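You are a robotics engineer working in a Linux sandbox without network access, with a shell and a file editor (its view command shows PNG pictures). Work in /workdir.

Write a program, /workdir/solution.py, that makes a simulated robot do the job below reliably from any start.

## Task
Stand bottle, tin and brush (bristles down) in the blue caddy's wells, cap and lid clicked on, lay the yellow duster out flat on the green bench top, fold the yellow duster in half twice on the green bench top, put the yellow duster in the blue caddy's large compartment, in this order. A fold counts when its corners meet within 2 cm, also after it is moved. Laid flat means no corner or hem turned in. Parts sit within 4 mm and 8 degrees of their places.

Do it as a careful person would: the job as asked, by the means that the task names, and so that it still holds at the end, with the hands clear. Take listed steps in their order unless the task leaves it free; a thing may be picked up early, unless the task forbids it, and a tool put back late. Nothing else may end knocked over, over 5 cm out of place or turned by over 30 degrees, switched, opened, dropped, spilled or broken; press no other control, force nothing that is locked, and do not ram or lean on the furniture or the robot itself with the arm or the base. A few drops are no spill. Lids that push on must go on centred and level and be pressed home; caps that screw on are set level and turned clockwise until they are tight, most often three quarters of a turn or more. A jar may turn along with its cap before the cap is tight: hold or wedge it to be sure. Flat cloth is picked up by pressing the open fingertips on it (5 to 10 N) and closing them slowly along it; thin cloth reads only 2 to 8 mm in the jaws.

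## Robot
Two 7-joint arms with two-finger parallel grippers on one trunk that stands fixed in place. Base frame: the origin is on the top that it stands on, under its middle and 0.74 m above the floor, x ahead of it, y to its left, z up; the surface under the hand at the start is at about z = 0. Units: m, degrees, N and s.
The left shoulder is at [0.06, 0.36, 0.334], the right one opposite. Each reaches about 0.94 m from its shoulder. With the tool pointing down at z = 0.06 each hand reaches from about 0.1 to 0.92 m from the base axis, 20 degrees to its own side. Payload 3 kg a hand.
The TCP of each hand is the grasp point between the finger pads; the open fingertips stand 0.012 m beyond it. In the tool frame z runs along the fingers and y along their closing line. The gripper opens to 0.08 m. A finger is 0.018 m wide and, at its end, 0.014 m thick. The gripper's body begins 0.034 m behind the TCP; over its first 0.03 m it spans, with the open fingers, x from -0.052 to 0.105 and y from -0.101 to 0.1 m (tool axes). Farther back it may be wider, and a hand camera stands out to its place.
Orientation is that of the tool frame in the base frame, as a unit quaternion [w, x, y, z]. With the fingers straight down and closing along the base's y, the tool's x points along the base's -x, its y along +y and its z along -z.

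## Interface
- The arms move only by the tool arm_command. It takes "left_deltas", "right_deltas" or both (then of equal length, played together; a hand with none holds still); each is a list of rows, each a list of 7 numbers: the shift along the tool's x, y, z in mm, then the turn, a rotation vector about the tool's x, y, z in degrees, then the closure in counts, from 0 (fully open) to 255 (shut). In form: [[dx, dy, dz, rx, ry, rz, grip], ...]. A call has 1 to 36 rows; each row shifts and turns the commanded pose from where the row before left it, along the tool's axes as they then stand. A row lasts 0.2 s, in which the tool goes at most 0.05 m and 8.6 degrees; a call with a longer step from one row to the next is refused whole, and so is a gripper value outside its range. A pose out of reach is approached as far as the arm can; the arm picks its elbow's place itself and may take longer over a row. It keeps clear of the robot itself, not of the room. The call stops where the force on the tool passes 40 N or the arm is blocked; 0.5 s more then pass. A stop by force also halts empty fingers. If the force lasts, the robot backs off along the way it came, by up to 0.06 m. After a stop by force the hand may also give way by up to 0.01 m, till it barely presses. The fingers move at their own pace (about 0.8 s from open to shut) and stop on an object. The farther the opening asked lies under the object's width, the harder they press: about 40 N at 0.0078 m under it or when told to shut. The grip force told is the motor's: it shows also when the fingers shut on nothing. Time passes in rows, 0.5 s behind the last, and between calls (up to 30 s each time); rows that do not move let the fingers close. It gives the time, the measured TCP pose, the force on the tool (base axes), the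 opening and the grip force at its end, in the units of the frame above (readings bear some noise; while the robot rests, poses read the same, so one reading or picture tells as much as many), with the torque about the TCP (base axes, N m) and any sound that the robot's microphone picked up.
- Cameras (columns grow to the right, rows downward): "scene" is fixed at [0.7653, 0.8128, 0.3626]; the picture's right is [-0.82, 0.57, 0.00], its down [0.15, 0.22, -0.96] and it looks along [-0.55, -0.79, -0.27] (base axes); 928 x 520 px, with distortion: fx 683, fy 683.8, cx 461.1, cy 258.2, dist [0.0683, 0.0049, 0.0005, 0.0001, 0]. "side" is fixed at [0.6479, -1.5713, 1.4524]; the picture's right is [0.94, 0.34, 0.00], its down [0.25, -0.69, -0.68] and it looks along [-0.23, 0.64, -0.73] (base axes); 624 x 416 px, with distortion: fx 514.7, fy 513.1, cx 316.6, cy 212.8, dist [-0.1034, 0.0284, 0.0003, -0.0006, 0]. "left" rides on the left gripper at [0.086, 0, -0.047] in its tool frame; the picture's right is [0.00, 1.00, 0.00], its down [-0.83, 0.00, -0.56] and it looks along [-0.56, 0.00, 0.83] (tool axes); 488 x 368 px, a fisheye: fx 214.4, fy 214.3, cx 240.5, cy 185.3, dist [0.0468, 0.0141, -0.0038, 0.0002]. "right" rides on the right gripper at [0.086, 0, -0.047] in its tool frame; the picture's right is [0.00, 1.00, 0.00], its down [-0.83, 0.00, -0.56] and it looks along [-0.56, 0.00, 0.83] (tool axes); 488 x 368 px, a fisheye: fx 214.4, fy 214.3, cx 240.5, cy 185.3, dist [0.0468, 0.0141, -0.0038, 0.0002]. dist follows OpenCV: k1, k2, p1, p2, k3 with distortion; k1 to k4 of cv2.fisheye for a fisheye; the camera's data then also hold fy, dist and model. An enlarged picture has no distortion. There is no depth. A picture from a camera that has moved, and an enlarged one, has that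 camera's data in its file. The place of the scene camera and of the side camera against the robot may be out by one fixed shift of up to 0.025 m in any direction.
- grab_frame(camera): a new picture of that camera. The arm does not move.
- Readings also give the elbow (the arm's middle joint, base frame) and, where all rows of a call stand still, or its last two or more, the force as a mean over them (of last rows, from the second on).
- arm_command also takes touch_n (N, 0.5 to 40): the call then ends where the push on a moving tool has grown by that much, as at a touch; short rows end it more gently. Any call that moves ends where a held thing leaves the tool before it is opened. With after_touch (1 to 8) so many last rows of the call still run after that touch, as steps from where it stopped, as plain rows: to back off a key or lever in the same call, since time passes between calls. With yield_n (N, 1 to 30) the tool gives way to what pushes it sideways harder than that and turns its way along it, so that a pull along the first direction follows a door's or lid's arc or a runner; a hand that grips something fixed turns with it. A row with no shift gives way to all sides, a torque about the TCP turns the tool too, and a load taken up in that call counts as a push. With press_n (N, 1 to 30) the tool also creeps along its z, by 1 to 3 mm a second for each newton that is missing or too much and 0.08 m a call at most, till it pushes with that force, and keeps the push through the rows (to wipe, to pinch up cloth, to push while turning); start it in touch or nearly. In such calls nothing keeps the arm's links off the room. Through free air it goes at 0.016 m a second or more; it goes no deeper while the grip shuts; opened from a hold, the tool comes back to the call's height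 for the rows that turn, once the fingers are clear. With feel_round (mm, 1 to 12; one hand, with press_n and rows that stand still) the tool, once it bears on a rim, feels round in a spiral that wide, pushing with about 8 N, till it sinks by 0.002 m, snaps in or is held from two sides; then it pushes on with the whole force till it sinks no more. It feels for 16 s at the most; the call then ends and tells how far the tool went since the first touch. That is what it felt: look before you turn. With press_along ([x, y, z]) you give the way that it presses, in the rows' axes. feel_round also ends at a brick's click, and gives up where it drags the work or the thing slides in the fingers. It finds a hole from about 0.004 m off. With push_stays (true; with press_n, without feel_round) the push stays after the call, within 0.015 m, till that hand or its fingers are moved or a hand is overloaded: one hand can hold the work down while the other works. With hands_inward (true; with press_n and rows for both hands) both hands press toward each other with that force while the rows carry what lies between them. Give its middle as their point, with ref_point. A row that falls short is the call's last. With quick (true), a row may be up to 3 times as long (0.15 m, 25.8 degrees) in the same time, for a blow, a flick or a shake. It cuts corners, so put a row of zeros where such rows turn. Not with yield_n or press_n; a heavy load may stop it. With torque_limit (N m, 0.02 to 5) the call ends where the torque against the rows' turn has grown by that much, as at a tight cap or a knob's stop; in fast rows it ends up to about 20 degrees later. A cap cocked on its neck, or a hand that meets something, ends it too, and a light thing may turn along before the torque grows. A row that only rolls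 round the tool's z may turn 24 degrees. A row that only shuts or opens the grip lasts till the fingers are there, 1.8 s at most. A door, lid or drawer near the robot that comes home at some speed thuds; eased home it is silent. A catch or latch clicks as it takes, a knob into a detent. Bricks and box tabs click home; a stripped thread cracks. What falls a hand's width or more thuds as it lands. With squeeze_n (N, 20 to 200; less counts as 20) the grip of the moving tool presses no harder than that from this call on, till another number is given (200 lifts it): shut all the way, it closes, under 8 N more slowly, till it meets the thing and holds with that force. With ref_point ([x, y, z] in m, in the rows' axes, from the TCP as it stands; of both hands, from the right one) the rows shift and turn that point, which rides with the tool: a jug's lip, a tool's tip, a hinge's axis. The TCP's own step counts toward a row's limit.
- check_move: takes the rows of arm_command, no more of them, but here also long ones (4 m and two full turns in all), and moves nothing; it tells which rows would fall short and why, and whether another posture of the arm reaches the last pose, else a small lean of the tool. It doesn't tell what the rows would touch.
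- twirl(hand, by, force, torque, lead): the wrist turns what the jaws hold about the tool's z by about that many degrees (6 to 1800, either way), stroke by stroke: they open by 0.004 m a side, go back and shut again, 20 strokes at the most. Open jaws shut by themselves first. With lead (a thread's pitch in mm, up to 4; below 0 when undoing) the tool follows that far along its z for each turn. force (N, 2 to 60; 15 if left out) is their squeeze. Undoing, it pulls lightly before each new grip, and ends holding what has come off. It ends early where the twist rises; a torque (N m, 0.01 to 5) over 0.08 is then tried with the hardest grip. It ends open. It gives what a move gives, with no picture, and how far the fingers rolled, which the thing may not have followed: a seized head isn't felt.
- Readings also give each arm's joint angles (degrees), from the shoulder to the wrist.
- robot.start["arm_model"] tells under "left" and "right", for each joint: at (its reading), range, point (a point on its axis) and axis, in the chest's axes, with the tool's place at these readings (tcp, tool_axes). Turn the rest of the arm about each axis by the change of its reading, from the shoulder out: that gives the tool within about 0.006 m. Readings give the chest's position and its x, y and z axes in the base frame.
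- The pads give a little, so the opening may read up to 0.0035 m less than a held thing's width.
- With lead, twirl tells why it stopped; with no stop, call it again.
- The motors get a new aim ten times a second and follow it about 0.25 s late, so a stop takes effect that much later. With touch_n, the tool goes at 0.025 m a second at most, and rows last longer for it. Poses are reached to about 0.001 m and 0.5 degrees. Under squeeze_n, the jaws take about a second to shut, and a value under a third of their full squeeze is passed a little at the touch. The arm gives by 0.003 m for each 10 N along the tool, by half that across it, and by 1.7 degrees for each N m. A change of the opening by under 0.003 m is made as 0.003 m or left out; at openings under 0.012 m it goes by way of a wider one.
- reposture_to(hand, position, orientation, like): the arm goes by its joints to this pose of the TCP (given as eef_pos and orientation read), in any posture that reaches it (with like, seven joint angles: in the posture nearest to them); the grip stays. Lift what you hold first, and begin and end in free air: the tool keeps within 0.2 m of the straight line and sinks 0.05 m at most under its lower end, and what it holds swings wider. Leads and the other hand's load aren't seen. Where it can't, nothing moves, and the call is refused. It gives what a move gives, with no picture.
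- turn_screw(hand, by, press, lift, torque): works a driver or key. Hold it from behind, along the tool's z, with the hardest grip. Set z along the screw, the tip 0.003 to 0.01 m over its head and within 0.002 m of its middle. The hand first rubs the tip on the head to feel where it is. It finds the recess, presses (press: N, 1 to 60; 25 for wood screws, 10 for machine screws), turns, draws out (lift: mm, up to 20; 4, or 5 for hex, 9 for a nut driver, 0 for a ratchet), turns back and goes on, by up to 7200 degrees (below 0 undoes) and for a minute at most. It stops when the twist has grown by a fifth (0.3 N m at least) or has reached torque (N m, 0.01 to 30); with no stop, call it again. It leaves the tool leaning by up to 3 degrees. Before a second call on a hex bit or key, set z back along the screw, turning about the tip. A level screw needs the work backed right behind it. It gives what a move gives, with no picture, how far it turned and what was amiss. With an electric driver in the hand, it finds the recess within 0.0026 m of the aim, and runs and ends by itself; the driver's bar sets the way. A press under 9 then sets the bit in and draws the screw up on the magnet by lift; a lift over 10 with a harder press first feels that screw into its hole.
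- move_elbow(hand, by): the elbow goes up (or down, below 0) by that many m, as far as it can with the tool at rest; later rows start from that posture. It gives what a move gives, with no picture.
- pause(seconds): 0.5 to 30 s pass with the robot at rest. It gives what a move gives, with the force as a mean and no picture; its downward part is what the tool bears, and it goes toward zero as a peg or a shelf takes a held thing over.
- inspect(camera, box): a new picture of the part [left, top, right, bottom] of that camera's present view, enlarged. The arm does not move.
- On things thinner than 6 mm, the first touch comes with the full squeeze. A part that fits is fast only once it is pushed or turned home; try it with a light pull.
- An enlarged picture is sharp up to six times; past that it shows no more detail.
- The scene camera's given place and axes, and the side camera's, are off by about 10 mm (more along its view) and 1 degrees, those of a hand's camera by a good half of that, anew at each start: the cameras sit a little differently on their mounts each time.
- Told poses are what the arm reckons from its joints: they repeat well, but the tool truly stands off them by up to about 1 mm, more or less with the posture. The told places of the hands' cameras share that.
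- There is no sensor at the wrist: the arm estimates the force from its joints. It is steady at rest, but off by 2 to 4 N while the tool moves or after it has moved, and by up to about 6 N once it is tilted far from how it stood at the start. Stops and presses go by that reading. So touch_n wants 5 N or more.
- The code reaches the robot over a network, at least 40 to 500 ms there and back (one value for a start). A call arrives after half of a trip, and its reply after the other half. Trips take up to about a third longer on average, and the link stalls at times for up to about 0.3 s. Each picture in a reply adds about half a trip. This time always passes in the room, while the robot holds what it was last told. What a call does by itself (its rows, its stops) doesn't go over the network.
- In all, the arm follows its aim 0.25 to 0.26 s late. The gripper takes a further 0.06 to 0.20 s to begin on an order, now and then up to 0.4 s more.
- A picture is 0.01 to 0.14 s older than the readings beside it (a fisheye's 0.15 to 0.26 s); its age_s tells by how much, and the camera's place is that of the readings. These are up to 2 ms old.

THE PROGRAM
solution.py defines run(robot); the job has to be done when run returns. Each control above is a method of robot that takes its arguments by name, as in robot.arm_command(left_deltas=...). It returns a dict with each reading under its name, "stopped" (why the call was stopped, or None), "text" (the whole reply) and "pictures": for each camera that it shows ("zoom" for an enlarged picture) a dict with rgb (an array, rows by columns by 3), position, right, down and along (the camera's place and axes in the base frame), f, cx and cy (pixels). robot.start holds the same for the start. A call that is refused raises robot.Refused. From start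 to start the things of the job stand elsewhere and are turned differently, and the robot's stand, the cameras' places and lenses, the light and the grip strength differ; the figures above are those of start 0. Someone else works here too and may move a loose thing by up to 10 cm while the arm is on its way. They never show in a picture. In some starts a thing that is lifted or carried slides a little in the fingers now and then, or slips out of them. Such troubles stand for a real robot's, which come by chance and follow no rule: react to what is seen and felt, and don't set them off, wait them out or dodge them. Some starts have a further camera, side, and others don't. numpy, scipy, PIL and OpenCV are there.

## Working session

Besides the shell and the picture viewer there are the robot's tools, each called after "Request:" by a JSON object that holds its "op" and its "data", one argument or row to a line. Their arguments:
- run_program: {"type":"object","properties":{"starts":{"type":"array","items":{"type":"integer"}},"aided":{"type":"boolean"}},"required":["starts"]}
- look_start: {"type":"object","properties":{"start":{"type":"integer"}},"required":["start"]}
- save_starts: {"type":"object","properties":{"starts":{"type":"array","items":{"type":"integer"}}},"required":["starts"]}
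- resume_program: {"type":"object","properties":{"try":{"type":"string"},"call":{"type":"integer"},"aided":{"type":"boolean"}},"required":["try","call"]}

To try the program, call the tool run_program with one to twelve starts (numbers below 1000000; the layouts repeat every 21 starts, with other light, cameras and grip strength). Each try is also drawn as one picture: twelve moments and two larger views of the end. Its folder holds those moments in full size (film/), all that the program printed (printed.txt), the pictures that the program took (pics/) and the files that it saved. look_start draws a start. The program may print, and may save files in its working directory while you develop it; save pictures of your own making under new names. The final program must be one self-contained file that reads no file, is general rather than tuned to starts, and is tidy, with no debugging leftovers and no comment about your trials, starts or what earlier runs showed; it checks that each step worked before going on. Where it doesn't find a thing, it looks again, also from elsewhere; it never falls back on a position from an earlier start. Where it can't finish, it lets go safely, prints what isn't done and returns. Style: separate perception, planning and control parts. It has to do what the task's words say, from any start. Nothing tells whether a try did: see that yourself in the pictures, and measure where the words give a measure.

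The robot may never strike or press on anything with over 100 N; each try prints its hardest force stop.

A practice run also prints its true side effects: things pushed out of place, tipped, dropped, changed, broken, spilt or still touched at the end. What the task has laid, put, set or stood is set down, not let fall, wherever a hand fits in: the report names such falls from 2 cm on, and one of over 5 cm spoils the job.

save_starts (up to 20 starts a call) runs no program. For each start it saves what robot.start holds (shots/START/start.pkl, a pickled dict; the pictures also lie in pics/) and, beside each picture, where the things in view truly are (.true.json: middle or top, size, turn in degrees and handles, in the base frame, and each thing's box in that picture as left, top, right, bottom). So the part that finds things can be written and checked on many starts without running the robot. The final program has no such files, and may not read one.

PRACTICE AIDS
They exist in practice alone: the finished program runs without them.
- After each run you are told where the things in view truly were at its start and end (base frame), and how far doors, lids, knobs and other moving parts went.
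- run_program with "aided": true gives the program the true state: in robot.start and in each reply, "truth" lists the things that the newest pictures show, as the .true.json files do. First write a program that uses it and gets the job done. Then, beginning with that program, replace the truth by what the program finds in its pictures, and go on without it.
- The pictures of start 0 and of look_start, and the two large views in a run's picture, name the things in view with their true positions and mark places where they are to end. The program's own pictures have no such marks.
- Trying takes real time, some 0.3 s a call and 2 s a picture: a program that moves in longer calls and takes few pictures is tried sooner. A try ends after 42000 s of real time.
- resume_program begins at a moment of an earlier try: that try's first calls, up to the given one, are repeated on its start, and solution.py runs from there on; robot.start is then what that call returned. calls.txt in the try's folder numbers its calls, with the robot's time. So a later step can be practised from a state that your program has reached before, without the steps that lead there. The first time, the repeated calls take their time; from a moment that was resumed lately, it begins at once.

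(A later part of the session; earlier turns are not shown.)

```bash
cd /workdir && cat src/b_see.py
```

```text
# ======================================================================================
# Perception
# ======================================================================================

class Picture:
    """A hand camera's picture and its place.  `mount` is the error of the told place:
    a shift and a rotation vector in the camera's own axes."""

    def __init__(self, data, mount, cast=(0.0, 0.0)):
        self.rgb = cv2.GaussianBlur(np.asarray(data['rgb'], np.float32), (0, 0), 0.9)
        self.told_origin = TO_BENCH @ data['position']
        self.told_axes = TO_BENCH @ np.column_stack([data['right'], data['down'], data['along']])
        self.focal = np.array([data['f'], data.get('fy', data['f'])])
        self.centre = np.array([data['cx'], data['cy']])
        self.bend = np.array([*data['dist'][::-1], 1.0]) if data.get('model') == 'fisheye' else None
        self.cast = np.array(cast)
        self.remount(mount)

    def remount(self, mount):
        self.origin = self.told_origin + self.told_axes @ mount[:3]
        self.axes = self.told_axes @ Rotation.from_rotvec(mount[3:]).as_matrix()

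    def project(self, points):
        local = (points - self.origin) @ self.axes
        flat, depth = local[..., :2], local[..., 2:]
        if self.bend is None:
            return self.centre + self.focal * flat / np.maximum(depth, 1e-4)
        angle = np.arctan2(length(flat)[..., None], depth)
        return self.centre + self.focal * unit(flat) * angle * np.polyval(self.bend, angle ** 2)

    def rays(self, pixels):
        flat = (pixels - self.centre) / self.focal
        if self.bend is None:
            return unit(np.column_stack([flat, np.ones(len(flat))])) @ self.axes.T
        angles = np.linspace(0, 1.5, 300)
        angle = np.interp(length(flat), angles * np.polyval(self.bend, angles ** 2), angles)
        return np.column_stack([unit(flat) * np.sin(angle)[:, None], np.cos(angle)]) @ self.axes.T

    def spot(self, pixels, z):
        """Where the rays of pixels meet a level plane."""
        rays = self.rays(pixels)
        return self.origin + rays * (z - self.origin[2]) / np.minimum(rays[:, 2:], -0.05)

    def pixel(self, point):
        """The size of a pixel at a point."""
        return length(point - self.origin) / self.focal[0]

    def shows(self, pixels):
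        return ((pixels > 2) & (pixels < np.array(self.rgb.shape[1::-1]) - 3)).all(axis=-1)

    def sample(self, pixels):
        pixels = np.clip(pixels, -9999, 9999).astype(np.float32)
        return cv2.remap(self.rgb, pixels[..., 0], pixels[..., 1], cv2.INTER_LINEAR)

    def top_view(self, area, z, cell):
        """The picture laid on a level plane: rows run along v, columns along u."""
        u, v = np.meshgrid(np.arange(area[0], area[1], cell), np.arange(area[2], area[3], cell))
        return self.sample(self.project(np.dstack([u, v, np.full_like(u, z)])))

    def mask(self, colour, rgb=None):
        rgb = self.rgb if rgb is None else rgb
        red, blue = np.moveaxis(tint(rgb) - self.cast, -1, 0)
        mask = COLOURS[colour](red, blue)
        if colour == 'cream':                # glare bleaches it
            mask |= (rgb[..., :2].min(axis=-1) > 240) & (rgb[..., 2] < rgb[..., 1] - 9)
        return mask.astype(np.uint8)


def tint(rgb):
    """Log of red and of blue over green, which shade hardly changes."""
    logs = np.log(rgb + 6.0)
    return logs[..., [0, 2]] - logs[..., [1]]


# Tints relative to that of the green bench top, which takes the camera's colour cast out.
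COLOURS = {
    'green': lambda red, blue: (np.abs(red) < 0.15) & (np.abs(blue) < 0.12),
    'blue': lambda red, blue: (blue > 0.28) & (red < 0.2),
    'teal': lambda red, blue: (blue - red > 0.13) & (blue > 0.07) & (blue < 0.31) & (blue - red > 1.6 * blue - 0.15),
    'red': lambda red, blue: (red > 0.55) & (blue > 0.0),
    'wood': lambda red, blue: (red > 0.38) & (red < 0.8) & (blue > -0.38) & (blue < -0.05),
    'cream': lambda red, blue: (red > 0.26) & (red < 0.43) & (blue > -0.09) & (blue < 0.055),
    'yellow': lambda red, blue: (red > 0.28) & (red < 0.75) & (blue < -0.22),
}


def bench_tint(picture):
    """The commonest greenish tint on the bench top."""
    tints = tint(picture.top_view(BENCH, 0.0, 0.005)).reshape(-1, 2)
    return np.median(tints[(tints[:, 0] < -0.1) & (tints[:, 1] < 0.0)], axis=0)


def blobs(mask, smallest):
    mask = cv2.morphologyEx(mask, cv2.MORPH_OPEN, np.ones((3, 3), np.uint8))
    contours, _ = cv2.findContours(mask, cv2.RETR_EXTERNAL, cv2.CHAIN_APPROX_NONE)
    contours = sorted(contours, key=cv2.contourArea, reverse=True)
    return [c[:, 0].astype(float) for c in contours if cv2.contourArea(c) >= smallest]


def solve(residuals, start, tolerance, rounds=3):
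    """Gauss-Newton least squares that discounts residuals beyond the tolerance."""
    values = np.array(start, float)
    for _ in range(rounds):
        now = residuals(values)
        slopes = np.column_stack([residuals(values + step) - now for step in 1e-5 * np.eye(len(values))]) / 1e-5
        weights = 1 / np.sqrt(1 + (now / tolerance) ** 2)
        values -= np.linalg.lstsq(slopes * weights[:, None], now * weights, rcond=1e-6)[0]
    return values


# ---- the caddy, which also serves to calibrate the camera's mount

def caddy_edges():
    """Points on the caddy's edges, their level outward normals, and whether they are on a well."""
    def box(half, count):
        ends = corners(*half, 0.0)
        share = np.linspace(0.12, 0.88, count)[:, None]
        sides = [(a, b) for a, b in zip(ends, np.roll(ends, -1, axis=0))]
        return (np.vstack([a + share * (b - a) for a, b in sides]),
                np.repeat([unit(a + b) for a, b in sides], count, axis=0))

    def circle(radius):
        return ring(radius, 0.0, 48), ring(1.0, 0.0, 48)

    rims = [(box(CADDY_HALF, 24), (0, 0, 0.0228), 1, False)]
    for name, outer, inner, z in (('bottle', circle(0.0240), circle(0.0175), 0.0261),
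                                  ('tin', circle(0.0299), circle(0.0246), 0.0179)):
        rims += [(outer, (*PARTS[name].well, z), 1, True), (inner, (*PARTS[name].well, z), -1, True)]
    rims.append((box((0.0356, 0.0116), 8), (*PARTS['brush'].well, 0.0183), -1, True))
    return (np.vstack([points + middle for (points, _), middle, _, _ in rims]),
            np.vstack([side * normals for (_, normals), _, side, _ in rims]),
            np.concatenate([np.full(len(points), well) for (points, _), _, _, well in rims]))


CADDY_POINTS, CADDY_NORMALS, CADDY_ON_WELL = caddy_edges()


def find_caddy(picture):
    """The caddy's rough place, from its blue outline and the dark wells at one end."""
    cell = 0.002
    for outline in blobs(picture.mask('blue', picture.top_view(BENCH, CADDY_RIM, cell)), 0.03 / cell ** 2):
        middle, size, angle = cv2.minAreaRect((outline * cell + BENCH[::2]).astype(np.float32))
        if np.abs(np.sort(size) / 2 - CADDY_HALF).max() < 0.018:
            yaw = angle if size[0] < size[1] else angle + 90
            places = [Place(*middle, 0.0, wrap(yaw + flip)) for flip in (0, 180)]
            return min(places, key=lambda place: picture.mask('blue', picture.sample(
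                picture.project(place.carry(CADDY_POINTS[CADDY_ON_WELL]))[None])).sum())
    return None


def match_caddy(picture, place, reach):
    """Looks for each caddy edge within reach of where it should be.  Returns the function
    that gives, for any place of the caddy, how far the edges that were found lie from it."""
    points, normals = place.carry(CADDY_POINTS), CADDY_NORMALS @ place.axes.T
    pixels = picture.project(points)
    along = unit(picture.project(points + 1e-4 * np.cross(normals, UP)) - pixels)
    across = along @ [[0, -1], [1, 0]]
    scale = ((picture.project(points + 1e-4 * normals) - pixels) * across).sum(axis=1) / 1e-4
    across, scale = across * np.sign(scale)[:, None], np.abs(scale)

    facing = (unit(picture.origin - points) * normals).sum(axis=1)
    to_green, to_blue, to_dark = (0, 0.7, -0.7), (-0.4, 0, 0.9), (-0.58, -0.58, -0.58)
    change = np.where(CADDY_ON_WELL[:, None], np.where(facing[:, None] < 0, to_blue, to_dark), to_green)
    share = np.linspace(-1, 1, 61)
    lines = pixels[:, None] + across[:, None] * (np.maximum(reach * scale, 2.5)[:, None] * share)[..., None]
    rise = sum(picture.sample(lines + (side * along + 0.7 * across)[:, None])
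               - picture.sample(lines + (side * along - 0.7 * across)[:, None]) for side in (-1.5, 0, 1.5)) / 3
    strength = (rise * change[:, None]).sum(axis=2)
    best = np.argmax(strength * np.exp(-0.5 * share ** 2), axis=1)
    rows = np.arange(len(best))
    found = ((strength[rows, best] > 2.5) & (np.abs(share[best]) < 0.95) & picture.shows(lines).all(axis=1)
             & ((facing < -0.1) | ((facing > 0.1) & CADDY_ON_WELL)))
    if reach > 0.004:
        found &= ~CADDY_ON_WELL
    edges, across = lines[rows, best][found], across[found]
    metres = picture.pixel(points[found])
    return lambda at: ((picture.project(at.carry(CADDY_POINTS[found])) - edges) * across).sum(axis=1) * metres


def calibrate(pictures, caddy):
    """Fits the camera's mount and the caddy's place to pictures from several sides."""
    values = np.array([0, 0, 0, 0, 0, 0, caddy.u, caddy.v, caddy.yaw])

    def apply(fit):
        for picture in pictures:
            picture.remount(fit[:6])
        return Place(fit[6], fit[7], 0.0, fit[8])

    for reach in (0.02, 0.01, 0.005, 0.002, 0.0015, 0.001):
        matches = [match_caddy(picture, apply(values), reach) for picture in pictures]

        def residuals(fit):
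            place = apply(fit)
            return np.concatenate([match(place) for match in matches] + [0.02 * fit[:3], 0.02 * fit[3:6]])
        values = solve(residuals, values, 0.3 * reach)
    return values[:6], apply(values), np.median(np.abs(residuals(values)))


def track_caddy(picture, caddy):
    """The caddy's place as this picture shows it, or None if it isn't about where it was."""
    best, most = None, 50
    for reaches in ((0.003, 0.002, 0.001), (0.015, 0.007, 0.003, 0.002, 0.001)):
        values = np.array(caddy[:4])
        for reach in reaches:
            match = match_caddy(picture, Place(*values), reach)
            values = solve(lambda fit: np.r_[match(Place(*fit)), 10 * fit[2], 0.0005 * (fit[3] - caddy.yaw)],
                           values, 0.15 * reach)
        place = Place(values[0], values[1], 0.0, values[3])
        misses = np.abs(match(place))
        hits = (misses < max(0.0003, 0.5 * picture.pixel(place.point))).sum()
        if hits > max(most, 0.55 * len(misses)):
            best, most = place, hits
    return best


# ---- the parts

Sighting = namedtuple('Sighting', 'place misfit')
DIRECTIONS = heading(np.arange(0, 360, 5))


def patch_misfit(picture, outline, name):
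    """Returns the function that gives, for any place of a part, how far each point of a blob's outline
    lies outside the part's coloured patch, and by how much the patch is wider than the blob."""
    rays = picture.rays(outline[::len(outline) // 60 + 1])
    sight = unit(rays.mean(axis=0))
    side = unit(np.cross(sight, picture.axes[:, 0]))
    frame = np.column_stack([side, np.cross(sight, side), sight])

    def spread(vectors):
        local = vectors @ frame
        return (local[:, :2] / local[:, 2:]) @ DIRECTIONS

    seen = spread(rays) + 1 / picture.focal[0]

    def misfit(place):
        patch = place.carry(PARTS[name].patch) - picture.origin
        extents, distance = spread(patch), length(patch.mean(axis=0))
        outside = (seen - extents.max(axis=0)).max(axis=1)
        wider = np.ptp(extents, axis=0) - np.ptp(seen, axis=0)
        if name == 'bottle':
            for end, outward in zip(np.split(np.arange(len(patch)), 2), (-1, 1)):
                if outward * patch[end[0]] @ place.axes[:, 2] < 0:
                    outside = np.maximum(outside, -(seen - extents[end].max(axis=0)).max(axis=1))
            facing = ((PARTS[name].patch * [1, 1, 0]) @ place.axes.T * patch).sum(axis=1) < 0
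            wider = np.ptp(extents[facing if facing.any() else slice(None)], axis=0) - np.ptp(seen, axis=0)
            wider -= np.clip(wider, 0, 0.004 / distance)
        return outside * distance, wider * distance

    return misfit


def fit_part(picture, outline, name, posture):
    """Fits a part, resting as `posture` says, to a blob: its place on the bench and its turn."""
    middle = posture.carry(PARTS[name].patch).mean(axis=0)
    if name == 'bottle':
        axis = posture.axes[:, 2]
        middle -= 0.012 * unit(np.cross(axis, np.cross(picture.rays(outline).mean(axis=0), axis)))
    spot = picture.spot(outline, middle[2]).mean(axis=0)
    place = posture._replace(u=posture.u + spot[0] - middle[0], v=posture.v + spot[1] - middle[1])
    free = ('u', 'v') if name != 'brush' and posture.upright else ('u', 'v', 'yaw')
    misfit = patch_misfit(picture, outline, name)
    values = [getattr(place, key) for key in free]
    for tolerance in (0.004, 0.0005):
        values = solve(lambda fit: misfit(place._replace(**dict(zip(free, fit))))[0], values, tolerance)
    place = place._replace(**dict(zip(free, values)))
    outside, wider = misfit(place)
    return Sighting(place, np.abs(outside).mean() + np.abs(wider).mean() / 4)


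def floor_under(picture, name, place, caddy):
    """The height of what a part rests on: the caddy's floor, the bare bench, or else the board."""
    if in_caddy(place.point, caddy):
        return CADDY_FLOOR
    hull = place.carry(PARTS[name].hull)
    foot = hull[hull[:, 2] < hull[:, 2].min() + 0.012]
    around = (foot + 0.006 * unit((foot - foot.mean(axis=0)) * [1, 1, 0])) * [1, 1, 0]
    outline = cv2.convexHull(picture.project(hull).astype(np.float32))
    pixels = [pixel for pixel in picture.project(around) if cv2.pointPolygonTest(outline, tuple(pixel), False) < 0]
    green = picture.mask('green', picture.sample(np.array([pixels]))).mean() if pixels else 1.0
    return 0.0 if green > 0.4 or in_caddy(place.point, caddy, 0.1) else BOARD_TOP


def explain_blob(picture, outline, name, caddy):
    """The likeliest way for a part to show as this blob: standing, in or on its well, or lying."""
    part, turns = PARTS[name], (0, 60, 120)

    def rest(posture):
        place = fit_part(picture, outline, name, posture).place
        floor = floor_under(picture, name, place, caddy)
        return fit_part(picture, outline, name, place._replace(z=posture.z + floor))

    fits = [rest(Place(0, 0, 0, yaw)) for yaw in (turns if name == 'brush' else turns[:1])]
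    if length(fits[0].place.point - seat_of(name, caddy).point) < 0.15:
        fits += [fit_part(picture, outline, name, Place(0, 0, z, caddy.yaw)) for z in (part.seat, part.mouth)]
    best = min(fits, key=lambda fit: fit.misfit)
    if name != 'lid' and best.misfit > 0.0003 + 0.5 * picture.pixel(best.place.point):
        on_side = dict(roll=90) if name == 'brush' else dict(tilt=90)
        lying = min((rest(Place(0, 0, part.width / 2, yaw, **on_side)) for yaw in turns), key=lambda fit: fit.misfit)
        return lying if 1.5 * lying.misfit < best.misfit else best
    return best


def see_parts(picture, names, caddy):
    """The places of those of the named parts that a picture shows."""
    seen = []
    for colour in {PARTS[name].colour for name in names}:
        rivals = [name for name in PARTS if PARTS[name].colour == colour]
        for outline in blobs(picture.mask(colour), 25):
            spot = picture.spot(outline, 0.03).mean(axis=0)
            pixel = picture.pixel(spot)
            size = 2 * cv2.minEnclosingCircle(outline.astype(np.float32))[1] * pixel
            if on_bench(spot) and 0.018 < size < 0.11 and picture.shows(outline).all():
                fits = {name: explain_blob(picture, outline, name, caddy) for name in rivals}
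                name = min(fits, key=lambda name: fits[name].misfit)
                if name in names and fits[name].misfit < 0.0012 + 0.6 * pixel:
                    seen.append((fits[name].misfit, name, fits[name].place))
    return {name: place for _, name, place in sorted(seen, reverse=True)}


# ---- the duster

Tip = namedtuple('Tip', 'point legs angle')             # legs: the outline's directions away from it
Quad = namedtuple('Quad', 'corners sides dent')         # dent: how far the outline strays from the sides


def duster_outline(picture, z):
    """The outline of the largest yellow blob on the bench, taken to lie at a height:
    anticlockwise, with a point to each millimetre."""
    for outline in blobs(picture.mask('yellow'), 150):
        points = picture.spot(outline, z)[::-1, :2]
        if on_bench(points.mean(axis=0)):
            points = (points + np.roll(points, 1, axis=0) + np.roll(points, -1, axis=0)) / 3
            points = points if cv2.contourArea(points.astype(np.float32), True) > 0 else points[::-1]
            way = np.cumsum(length(points - np.roll(points, 1, axis=0)))
            return np.column_stack([np.interp(np.arange(0, way[-1], 0.001), way, x, period=way[-1]) for x in points.T])
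    return None


def middle_of(outline):
    moments = cv2.moments((1000 * outline).astype(np.float32))
    return np.array([moments['m10'], moments['m01']]) / moments['m00'] / 1000


def find_tips(outline):
    """The outline's sharp outward corners."""
    def ahead(steps):
        return np.roll(outline, -steps, axis=0)

    legs = np.stack([unit(ahead(23) - ahead(6)), unit(ahead(-23) - ahead(-6))], axis=1)
    chords = unit(ahead(10) - outline), unit(ahead(-10) - outline)
    sharpness = np.where((left_of(chords[0]) * chords[1]).sum(axis=1) > 0, (chords[0] * chords[1]).sum(axis=1), -1)
    peaks = sharpness >= np.max([np.roll(sharpness, steps) for steps in range(-15, 16)], axis=0)
    angles = np.degrees(np.arccos(np.clip((legs[:, 0] * legs[:, 1]).sum(axis=1), -1, 1)))
    return [Tip(outline[i], legs[i], angles[i]) for i in np.flatnonzero(peaks & (sharpness > -0.65) & (angles < 112))]


def fit_quad(outline):
    """The outline's four outermost corners, anticlockwise from that toward -u and -v."""
    box = cv2.boxPoints(cv2.minAreaRect((1000 * outline).astype(np.float32)))
    along, across = unit(box[1] - box[0]), unit(box[2] - box[1])
    diagonals = np.array([-along - across, along - across, along + across, across - along])
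    ends = outline[np.argmax(outline @ diagonals.T, axis=0)]
    ends = np.roll(ends, -np.argmin(ends.sum(axis=1)), axis=0)
    frame = (1000 * ends).astype(np.float32)
    dent = max(abs(cv2.pointPolygonTest(frame, tuple(1000 * point), True)) for point in outline[::3]) / 1000
    return Quad(ends, length(np.roll(ends, -1, axis=0) - ends), dent)


def side_toward(quad, way):
    """The ends, anticlockwise, of the side that faces a bearing."""
    first = np.argmax(unit(np.roll(quad.corners, -1, axis=0) - quad.corners) @ left_of(heading(way)))
    return quad.corners[first], quad.corners[(first + 1) % 4]


def crossing(outline, point, inward):
    """Where a line through a point enters the outline, and where it leaves it."""
    aside = np.abs((outline - point) @ left_of(inward))
    depths = (outline - point)[aside < aside.min() + 0.01] @ inward
    return point + depths.min() * inward, point + depths.max() * inward


def duster_is_gone(picture, outline):
    """Whether bare bench now shows where the duster's border lay."""
    border = outline + 0.008 * left_of(unit(np.roll(outline, -5, axis=0) - np.roll(outline, 5, axis=0)))
    pixels = picture.project(np.column_stack([border, np.zeros(len(border))]))
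    colours = picture.sample(pixels[picture.shows(pixels)][None]) if picture.shows(pixels).any() else None
    return colours is not None and picture.mask('green', colours).sum() > 0.4 * picture.mask('yellow', colours).sum()


def cloth_lies_at(picture, point, radius):
    """Whether the duster covers much of a spot on the bench."""
    spot = np.vstack([ring(share * radius, 0.002, 16) for share in (0.3, 0.7, 1.0)]) + np.append(point, 0)
    return picture.mask('yellow', picture.sample(picture.project(spot)[None])).mean() > 0.3
```

```bash
cd /workdir && cat dev/hook.py dev/clothhook.py dev/x30.py dev/x27.py dev/x65.py dev/build.sh dev/cs.sh dev/see.sh; ls runs | tail -20; df -h . | tail -1
```

```text
# ---- development hook
import os, time, pickle, builtins, traceback
np.set_printoptions(precision=4,suppress=True,linewidth=220)
_log=None; _t0=time.time()
def log(*a):
    global _log
    if _log is None: _log=open('log.txt','w')
    _log.write(' '.join(str(x) for x in a)+'\n'); _log.flush()
TN={'bottle':'spray bottle','cap':'teal cap','tin':'polish tin','lid':'red lid','brush':'grille brush','caddy':'blue caddy','duster':'yellow duster'}
class Spy:
    def __init__(s,r):
        s.r=r; s.Refused=r.Refused; s.start=r.start; s.n=0; s.truth={}; s.told={}; s.k=int(os.getcwd().split('start')[-1]); s.keep(r.start)
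    def keep(s,o):
        for t in o.get('truth',[]): s.truth[t['name']]=t
        for n,tn in TN.items():
            t=s.truth.get(tn)
            if not t: continue
            if n=='duster': d='%s open %s %s'%(np.round(np.array(t['own_corners'])@TO_BENCH.T,3).tolist(),t.get('lies_open'),t.get('top_z'))
            else: d='%s yaw %s tilt %s'%(np.round(TO_BENCH@t['centre'],4),t['yaw'],t['tilt'])
            if s.told.get(n)!=d: log('      T',n,d); s.told[n]=d
    def at(s,n): return TO_BENCH@s.truth[TN[n]]['centre']
    def __getattr__(s,name):
        f=getattr(s.r,name)
        def call(**kw):
            try: o=f(**kw)
            except s.Refused as e: log('  REFUSED',name,str(e)[:200]); raise
            s.n+=1
            if name in('grab_frame','inspect'): log('  #%d %s'%(s.n,name))
            elif name=='check_move': log('  #%d check'%s.n,o['text'][:130].replace('\n',' ') if 'fall short' in o['text'] else 'ok')
            else:
                for h in('left','right'):
                    if h+'_deltas' in kw or kw.get('hand')==h:
                        w,x,y,z=o[h+'_orientation']; e=Rotation.from_matrix(TO_BENCH@Rotation.from_quat([x,y,z,w]).as_matrix()@FINGERS_DOWN).as_euler('ZXY',degrees=True)[[0,2,1]]*[1,1,-1]
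                        log('  #%d t%.1f w%d %s%s'%(s.n,o['t'],time.time()-_t0,'swing ' if 'hand' in kw else '',h[0]),np.round(TO_BENCH@o[h+'_eef_pos'],4),np.round(e,1),'F',np.round(TO_BENCH@o[h+'_contact_force'],0),'gap',o[h+'_finger_gap'],'gf',round(o[h+'_grasp_force']),'q',np.round(o[h+'_joint angles']).astype(int))
                if o.get('stopped'): log('     STOP',o['stopped'][:100])
                for k in o:
                    if not k.startswith(('left_','right_','chest')) and k not in('t','text','stopped','truth','pictures') and 'allow a turn' not in k and 'stop' not in k: log('     *',k[:50],':',str(o[k])[:110])
            s.keep(o)
            return o
        return call
def fmt(x):
    if isinstance(x,(float,np.floating)): return '%.4f'%x
    if isinstance(x,np.ndarray): return str(np.round(x,4)).replace('\n','') if x.size<=16 else '<%s>'%(x.shape,)
    if isinstance(x,(tuple,list)): return '('+', '.join(fmt(y) for y in x[:9])+')'
    if isinstance(x,dict): return '{'+', '.join('%s:%s'%(k,fmt(v)) for k,v in x.items())+'}'
    if isinstance(x,(str,int,bool,np.bool_)) or x is None: return str(x)
    return '.'
def trace(owner,*names,enter=False):
    for n in names:
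        f=owner[n] if isinstance(owner,dict) else getattr(owner,n)
        def g(*a,_f=f,_n=n,**k):
            if enter: log('>>',_n,fmt(a)[:200])
            r=_f(*a,**k); log('<<' if enter else '   =',_n,'' if enter else [x for x in a if isinstance(x,str)],fmt(r)[:420]); return r
        if isinstance(owner,dict): owner[n]=g
        else: setattr(owner,n,g)
def scene_zoom(r,p,half):
    c=r.start['pictures']['scene']; d=np.array(p)@TO_BENCH-c['position']; x=c['cx']+c['f']*(d@c['right'])/(d@c['along']); y=c['cy']+c['f']*(d@c['down'])/(d@c['along'])
    k=half/length(d)*c['f']; H,W=c['rgb'].shape[:2]
    try: r.inspect(camera='scene',box=[int(max(0,x-k)),int(max(0,y-k*.7)),int(min(W,x+k)),int(min(H,y+k*.7))])
    except r.Refused: pass
def pairs(r):
    t=r.truth.get(TN['duster'])
    if not t: return
    C=np.array(t['own_corners'])@TO_BENCH.T; d=lambda i,j,n:round(1000*length((C[i]-C[j])[:n]))
    log('   PAIRS',' '.join('%d%d:%d/%d'%(i,j,d(i,j,2),d(i,j,3)) for i in range(4) for j in range(i+1,4)),'open',t.get('lies_open'))
def cloth_hooks(r,side=True,corner=True):
    G=globals(); look=Folder.look
    def look2(s,*a,**k):
        q=look(s,*a,**k)
        if side: scene_zoom(r,[*middle_of(s.outline),.01],length(s.outline-middle_of(s.outline)).max()*1.1)
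        if r.truth: rel(r)
        if q: log('   QUAD',q.corners.round(3).tolist(),'sides',(1000*q.sides).round(),'dent',round(1000*q.dent),'skew',round(1000*skew(q)))
        if corner and is_folded(q,2):
            c=q.corners[0]+(.015,.015); s.station.go(s.eye.over(*c,.20,s.arms.aim['right'].yaw),rest=2); p=s.eye.zoom(np.append(c,.01),.06)
            pickle.dump((p.__dict__,q.corners,truec(r) if r.truth else None,a[0] if a else 0),open('corner%d.pkl'%r.n,'wb'))
        return q
    Folder.look=look2
    lp=G['laying_paths']; mv=Arms.move; ups=[]; downs=[]
    def lp2(*a):
        o=lp(*a); ups.append(o[0]); downs.append(o[1]); return o
    G['laying_paths']=lp2
    def mv2(s,paths,*a,**k):
        o=mv(s,paths,*a,**k)
        if side and ups and paths is ups[-1]:
            p=np.mean([x[-1].point for x in paths.values()],axis=0); scene_zoom(r,p*[1,1,.55],p[2]*.9+.03)
        if side and ups and paths is downs[-1]:
            p=np.mean([x[-1].point for x in paths.values()],axis=0); scene_zoom(r,(p+np.mean([x[0].point for x in paths.values()],axis=0))*[.5,.5,0]+[0,0,.02],.16)
        return o
    Arms.move=mv2
    trace(Folder,'spread','slide','fold_once','fold_again','stow','take','lift_end',enter=True); trace(G,'strip_end','cloth_lies_at','duster_is_gone','in_compartment')
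def station_for(robot):
    "a station for a fresh or a resumed run"
    r=Spy(robot); f='/workdir/my/station%d.pkl'%r.k
    if 'arm_model' in robot.start and robot.start['t']<0.01:
        st=Station(r); st.get_ready(); pickle.dump((st.eye.mount,st.eye.cast,tuple(st.scene.caddy),{k:v for k,v in robot.start.items() if k!='truth'}),open(f,'wb'))
    else:
        mount,cast,caddy,r.start=pickle.load(open(f,'rb')); st=Station(r); st.eye.mount,st.eye.cast,st.scene.caddy=mount,cast,Place(*caddy)
        st.arms.state=robot.start if 'left_eef_pos' in robot.start else r.pause(seconds=.5)
        for h,y in(('left',-45),('right',135)): st.arms.aim[h]=Pose(0,0,0,y,gap=0 if st.arms.state[h+'_grasp_force']>5 else st.arms.gap(h))
    return r,st
def truec(r): return np.array(r.truth[TN['duster']]['own_corners'])@TO_BENCH.T
def rel(r,tag=''):
    C=truec(r); d=C-C.mean(axis=0); D=length(C[:,None]-C[None])
    if D.max()<.1: log('   REL',tag,(1000*d).T.round().astype(int).tolist(),'at',C.mean(axis=0).round(3),'max3',round(1000*D.max()),'max2',round(1000*length(C[:,None,:2]-C[None,:,:2]).max()))
    else: log('   C',tag,(1000*C).round().astype(int).tolist(),'open',r.truth[TN['duster']].get('lies_open'),'top',r.truth[TN['duster']].get('top_z'))
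def run(robot):
    try:
        r,st=station_for(robot); cloth_hooks(r,False)
        f=Folder(st); f.arms.swing_out('left',f.ASIDE,10)
        f.fold_once(f.lay_out()) and f.fold_again() and f.stow()
    except Stuck as e: log("STUCK",e); print(e)
    except Exception: log(traceback.format_exc()); print('crash')
def run(robot):
    r=Spy(robot); G=globals()
    trace(G,'see_parts','track_caddy','calibrate'); trace(Packer,'pack','approach','pick','seat','carry','put_by','is_seated',enter=True)
    try:
        st=Station(r); st.get_ready(); p=Packer(st)
        for n in PARTS:
            try: p.pack(n)
            except Stuck as e: log('STUCK',e); print(e)
    except Exception: log(traceback.format_exc()); print('crash')
def pleat_in(f,r,q,off=.44,d=.010,gap=.04,force=7,prof=((0.30, 0.05), (0.235, 0.08), (0.135, 0.08), (0.045, 0.05), (0.0, 0.034)),pitch=22):
    A=f.arms; hems,closed=side_toward(q,0); inw=left_of(unit(closed-hems))
    edge,_=crossing(f.outline,closed-off*(closed-hems),inw)
    g=share_out(f.scene,pinch_at(edge+d*inw,inw,gap,.010))
    f.take(g,force,sweep=unit(hems-closed)); rel(r,'shut')
    p=A.pose('right'); cad=f.scene.caddy; w=heading(cad.yaw); end=cad.carry([COMPARTMENT[0]+.062,COMPARTMENT[1]-.012,0])[:2]
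    Q=lambda s,z: Pose(*(end-s*w),z,p.yaw,pitch,0,0.0)
    A.move({'right':[p.shifted(.004).but(z=.03)]+[Q(*x) for x in prof]},GENTLE); scene_zoom(r,A.pose('right').point+[-.05,0,-.03],.12); rel(r,'s')
    low=Q(0,.0205).but(pitch=0)
    A.move({'right':[low.shifted(dz=.006),low,low]+[low.but(gap=g).shifted(0,g/2) for g in (.014,.024,.034,gap,gap)]},GENTLE); scene_zoom(r,A.pose('right').point+[-.05,0,-.03],.12); rel(r,'open')
    A.move({'right':[low.but(gap=gap,z=.06).shifted(0,gap/2)]},GENTLE)
def run(robot):
    try:
        r,st=station_for(robot); cloth_hooks(r,False,False); f=Folder(st); A=f.arms
        q=f.look(.009,truec(r)[:,:2].mean(axis=0)+(.07,.07))
        pleat_in(f,r,q); f.look(.012,np.array([.62,.28]))
    except Exception: log(traceback.format_exc()); print('crash')
#!/bin/bash
# usage: build.sh [extra files]  -> solution.py
cd /workdir; cat src/*.py "$@" > solution.py; python3 -m py_compile solution.py && wc -l solution.py
#!/bin/bash
# cloth summary of runs
cd /workdir; for r in "$@"; do for d in runs/${r}*; do echo == $d; grep -E "^   C |REL|QUAD|STOP|REFUSED|STUCK|Traceback|Error|^>> (spread|slide|fold|stow)|^<< (fold|stow|take|lift).*False|reach" $d/log.txt | sed -e 's/\(>> [a-z_]*\).*/\1/; s/QUAD.*sides/QUAD/' | cut -c1-150; tail -3 $d/calls.txt | head -1 | cut -c1-60; done; done
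#!/bin/bash
# see.sh RUN [h cols]: log + montage of zooms
cd /workdir; date; bash dev/cl.sh $1 | sed -e 's/ w[0-9]* / /' | grep -v "^>>\|^<<\| = \|T duster" | cut -c1-${W:-125}; python3 dev/mont.py my/m1.png ${2:-400} ${3:-3} $(ls runs/$1/pics/*zoom.png)
049_start8
050_start8
051_start8
052_start8
053_start8
054_start8
055_start8
056_start8
057_start10
057_start11
058_start10
059_start10
060_start12
060_start13
061_start12
061_start13
062_start13
063_start10
064_start10
065_start10
/dev/vda        252G  2.1G   80G   3% /
```

```bash
cd /workdir; ls dev; for f in dev/x5[3-9].py dev/x6[0-4].py; do [ -f $f ] && echo "--- $f" && head -c 700 $f; done 2>/dev/null | head -120
```

```text
a1.py
a10.py
a11.py
a12.py
a13.py
a14.py
a15.py
a16.py
a17.py
a18.py
a2.py
a3.py
a4.py
a5.py
a6.py
a7.py
a8.py
a9.py
b1.py
b2.py
b3.py
build.sh
cam0.py
cl.sh
clothhook.py
clothhook_old.py
cs.sh
fit0.py
hook.py
lg.sh
lib0.py
lib1.py
mont.py
offline.py
oview.py
see.sh
show.sh
x26.py
x27.py
x29.py
x30.py
x31.py
x32.py
x33.py
x34.py
x35.py
x36.py
x37.py
x38.py
x39.py
x40.py
x41.py
x42.py
x43.py
x44.py
x45.py
x46.py
x49.py
x50.py
x51.py
x52.py
x53.py
x54.py
x55.py
x56.py
x58.py
x59.py
x62.py
x63.py
x64.py
x65.py
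--- dev/x53.py
def run(robot):
    try:
        r,st=station_for(robot); cloth_hooks(r,False); f=Folder(st); A=f.arms
        A.aim['right']=A.pose('right').but(yaw=90); rel(r)
        hang_lay(f,r,.032,((.16,.20),(.14,.16),(.10,.12),(.02,.055),(0,.04)),25)
        q=f.look(.012,np.array([.62,.28]))
    except Exception: log(traceback.format_exc()); print('crash')
--- dev/x54.py
def run(robot):
    try:
        r,st=station_for(robot); cloth_hooks(r,False); f=Folder(st); A=f.arms
        A.aim['right']=A.pose('right').but(yaw=90); rel(r)
        drag_in(f,r,.032)
    except Exception: log(traceback.format_exc()); print('crash')
--- dev/x55.py
def run(robot):
    try:
        r,st=station_for(robot); cloth_hooks(r,False); f=Folder(st); A=f.arms; rel(r)
        dv=nose_grip(f,r,.042); drag_in(f,r,.032,dv*.6)
        q=f.look(.012,np.array([.62,.28]))
    except Exception: log(traceback.format_exc()); print('crash')
--- dev/x56.py
def dab(f,r,p,z,rows,yaw=90,pitch=5,gap=0.0):
    A=f.arms; g=Pose(p[0],p[1],z,yaw,pitch,0,gap)
    A.move({'right':[g.but(z=.06),g.but(z=z+.012)]+[g]*rows+[g.but(z=z+.001)]},GENTLE); A.move({'right':g.but(z=.06)},GENTLE); rel(r,'dab')
def run(robot):
    try:
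        r,st=station_for(robot); cloth_hooks(r,False); f=Folder(st); A=f.arms; rel(r)
        dv=nose_grip(f,r,.118); drag_in(f,r,.032,dv*.6)
        c=truec(r)[:2,:2].mean(axis=0)
        dab(f,r,c+(.008,.008),.004+.0145,10); dab(f,r,c+(.020,.040),.004+.0145,10); dab(f,r,c+(.020,.008),.004+.0145,10)
        scene_zoom(r,[.62,.28,.02],.14)
    except Exception: log(traceback.format_exc()); print('crash')
--- dev/x58.py
def flip_in(f,r,q,hem=.06,d=.036,z=.009):
    A=f.arms; closed,hems=side_toward(q,180); ac=unit(closed-hems); inw=-left_of(ac)
    edge=crossing(f.outline,hems+hem*ac,inw)[0]
    g=share_out(f.scene,edge_pinch(edge,inw,ac,d,z)); log(fmt(g))
    f.take(g,9,sweep=inw); f.eye.zoom(A.pose('right').point,.06); rel(r,'shut')
    p=A.pose('right'); cad=f.scene.caddy; w=heading(cad.yaw); end=cad.carry([COMPARTMENT[0]+.074-d+.005,COMPARTMENT[1]+hem-.074+.006,0])[:2]
    A.move({'right':[p.shifted(*.003*inw).but(z=.03),p.shifted(*.02*inw).but(z=.06)]},GENTLE,rest=2); f.eye.zoom(A.pose('right').point-[0,0,.03],.08); rel(r,'lift')
    Q=lambda s,z: Pose(*(end-s*w),z,cad.yaw+90,max(p.pitch,5),0,0.0)
    --- dev/x59.py
def nose_in(f,r,q,off=.034,d=.032,roll=2.7,force=8,twist=0,lean=25,prof=OVER_WALL,dv=.032,pitch=5):
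    A=f.arms; hems,closed=side_toward(q,0); inw=left_of(unit(closed-hems))
    edge,_=crossing(f.outline,closed-off*unit(closed-hems),inw)
    p=edge_pinch(edge,inw,closed-hems,d,.009); g=share_out(f.scene,p.but(roll=np.sign(p.roll)*roll))
    f.take(g,force,sweep=inw); f.eye.zoom(A.pose('right').point,.07); rel(r,'shut')
    p=A.pose('right'); cad=f.scene.caddy; w=heading(cad.yaw); end=cad.carry([COMPARTMENT[0]+.066,COMPARTMENT[1]+dv,0])[:2]
    Q=lambda s,z: Pose(*(end-s*w),z,p.yaw+twist,pitch,-lean,0.0)
    for path in ([p.shifted(.004).but(z=.03),Q(*prof[0])],[Q(*prof[1])],[Q(.185,prof[1][--- dev/x62.py
def tipdrag(f,r,p,ztip,d,yaw=90):
    A=f.arms; g=Pose(p[0],p[1],ztip+.012,yaw,0,0,0.0)
    A.move({'right':[g.but(z=.05),g.shifted(dz=.004),g,g]},GENTLE); F=A.force('right')[2]
    A.move({'right':[g.shifted(*np.array(d)*s) for s in (.33,.66,1,1)]+[g.shifted(*d).but(z=.05)]},GENTLE); rel(r,'drag z%.4f F%.1f'%(ztip,F))
def run(robot):
    try:
        r,st=station_for(robot); cloth_hooks(r,False,False); f=Folder(st); A=f.arms; rel(r)
        for z in (.012,.0105,.009):
            c=truec(r)[0,:2]; tipdrag(f,r,c+(.035,.015),z,(-.012,0))
        f.look(.012,np.array([.62,.28]))
    except Exception: log(traceback.format_exc()); print('crash')
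--- dev/x63.py
def pleat_in(f,r,q,off=.5,d=.011,gap=.045,force=8,prof=OVER_WALL,pitch=22):
    A=f.arms; hems,closed=side_toward(q,0); inw=left_of(unit(closed-hems))
    edge,_=crossing(f.outline,closed-off*(closed-hems),inw)
    g=share_out(f.scene,pinch_at(edge+d*inw,inw,gap,.010))
    f.take(g,force); f.eye.zoom(A.pose('right').point,.07); scene_zoom(r,A.pose('right').point,.1); rel(r,'shut')
    p=A.pose('right'); cad=f.scene.caddy; w=heading(cad.yaw); end=cad.carry([COMPARTMENT[0]+.068,COMPARTMENT[1]+(.5-off)*.148,0])[:2]
    Q=lambda s,z: Pose(*(end-s*w),z,p.yaw,pitch,0,0.0)
    for path in ([p.shifted(.004).but(z=.03),Q(*prof[0])],[Q(*prof[1])],[Q(.185,prof[1][1])],[Q(*x) for x in prof[2:]]):
      --- dev/x64.py
def pleat_in(f,r,q,off=.5,d=.010,gap=.04,force=7,prof=((0.30, 0.05), (0.235, 0.08), (0.135, 0.08), (0.045, 0.05), (0.0, 0.034)),pitch=22):
    A=f.arms; hems,closed=side_toward(q,0); inw=left_of(unit(closed-hems))
    edge,_=crossing(f.outline,closed-off*(closed-hems),inw)
    g=share_out(f.scene,pinch_at(edge+d*inw,inw,gap,.010))
    f.take(g,force); rel(r,'shut')
    p=A.pose('right'); cad=f.scene.caddy; w=heading(cad.yaw); end=cad.carry([COMPARTMENT[0]+.062,COMPARTMENT[1]+(.5-off)*.148,0])[:2]
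    Q=lambda s,z: Pose(*(end-s*w),z,p.yaw,pitch,0,0.0)
    A.move({'right':[p.shifted(.004).but(z=.03)]+[Q(*x) for x in prof]},GENTLE); scene_zoom(r,A.pose('right').point+[-.05,0,-.03],.12); rel(r,'
```

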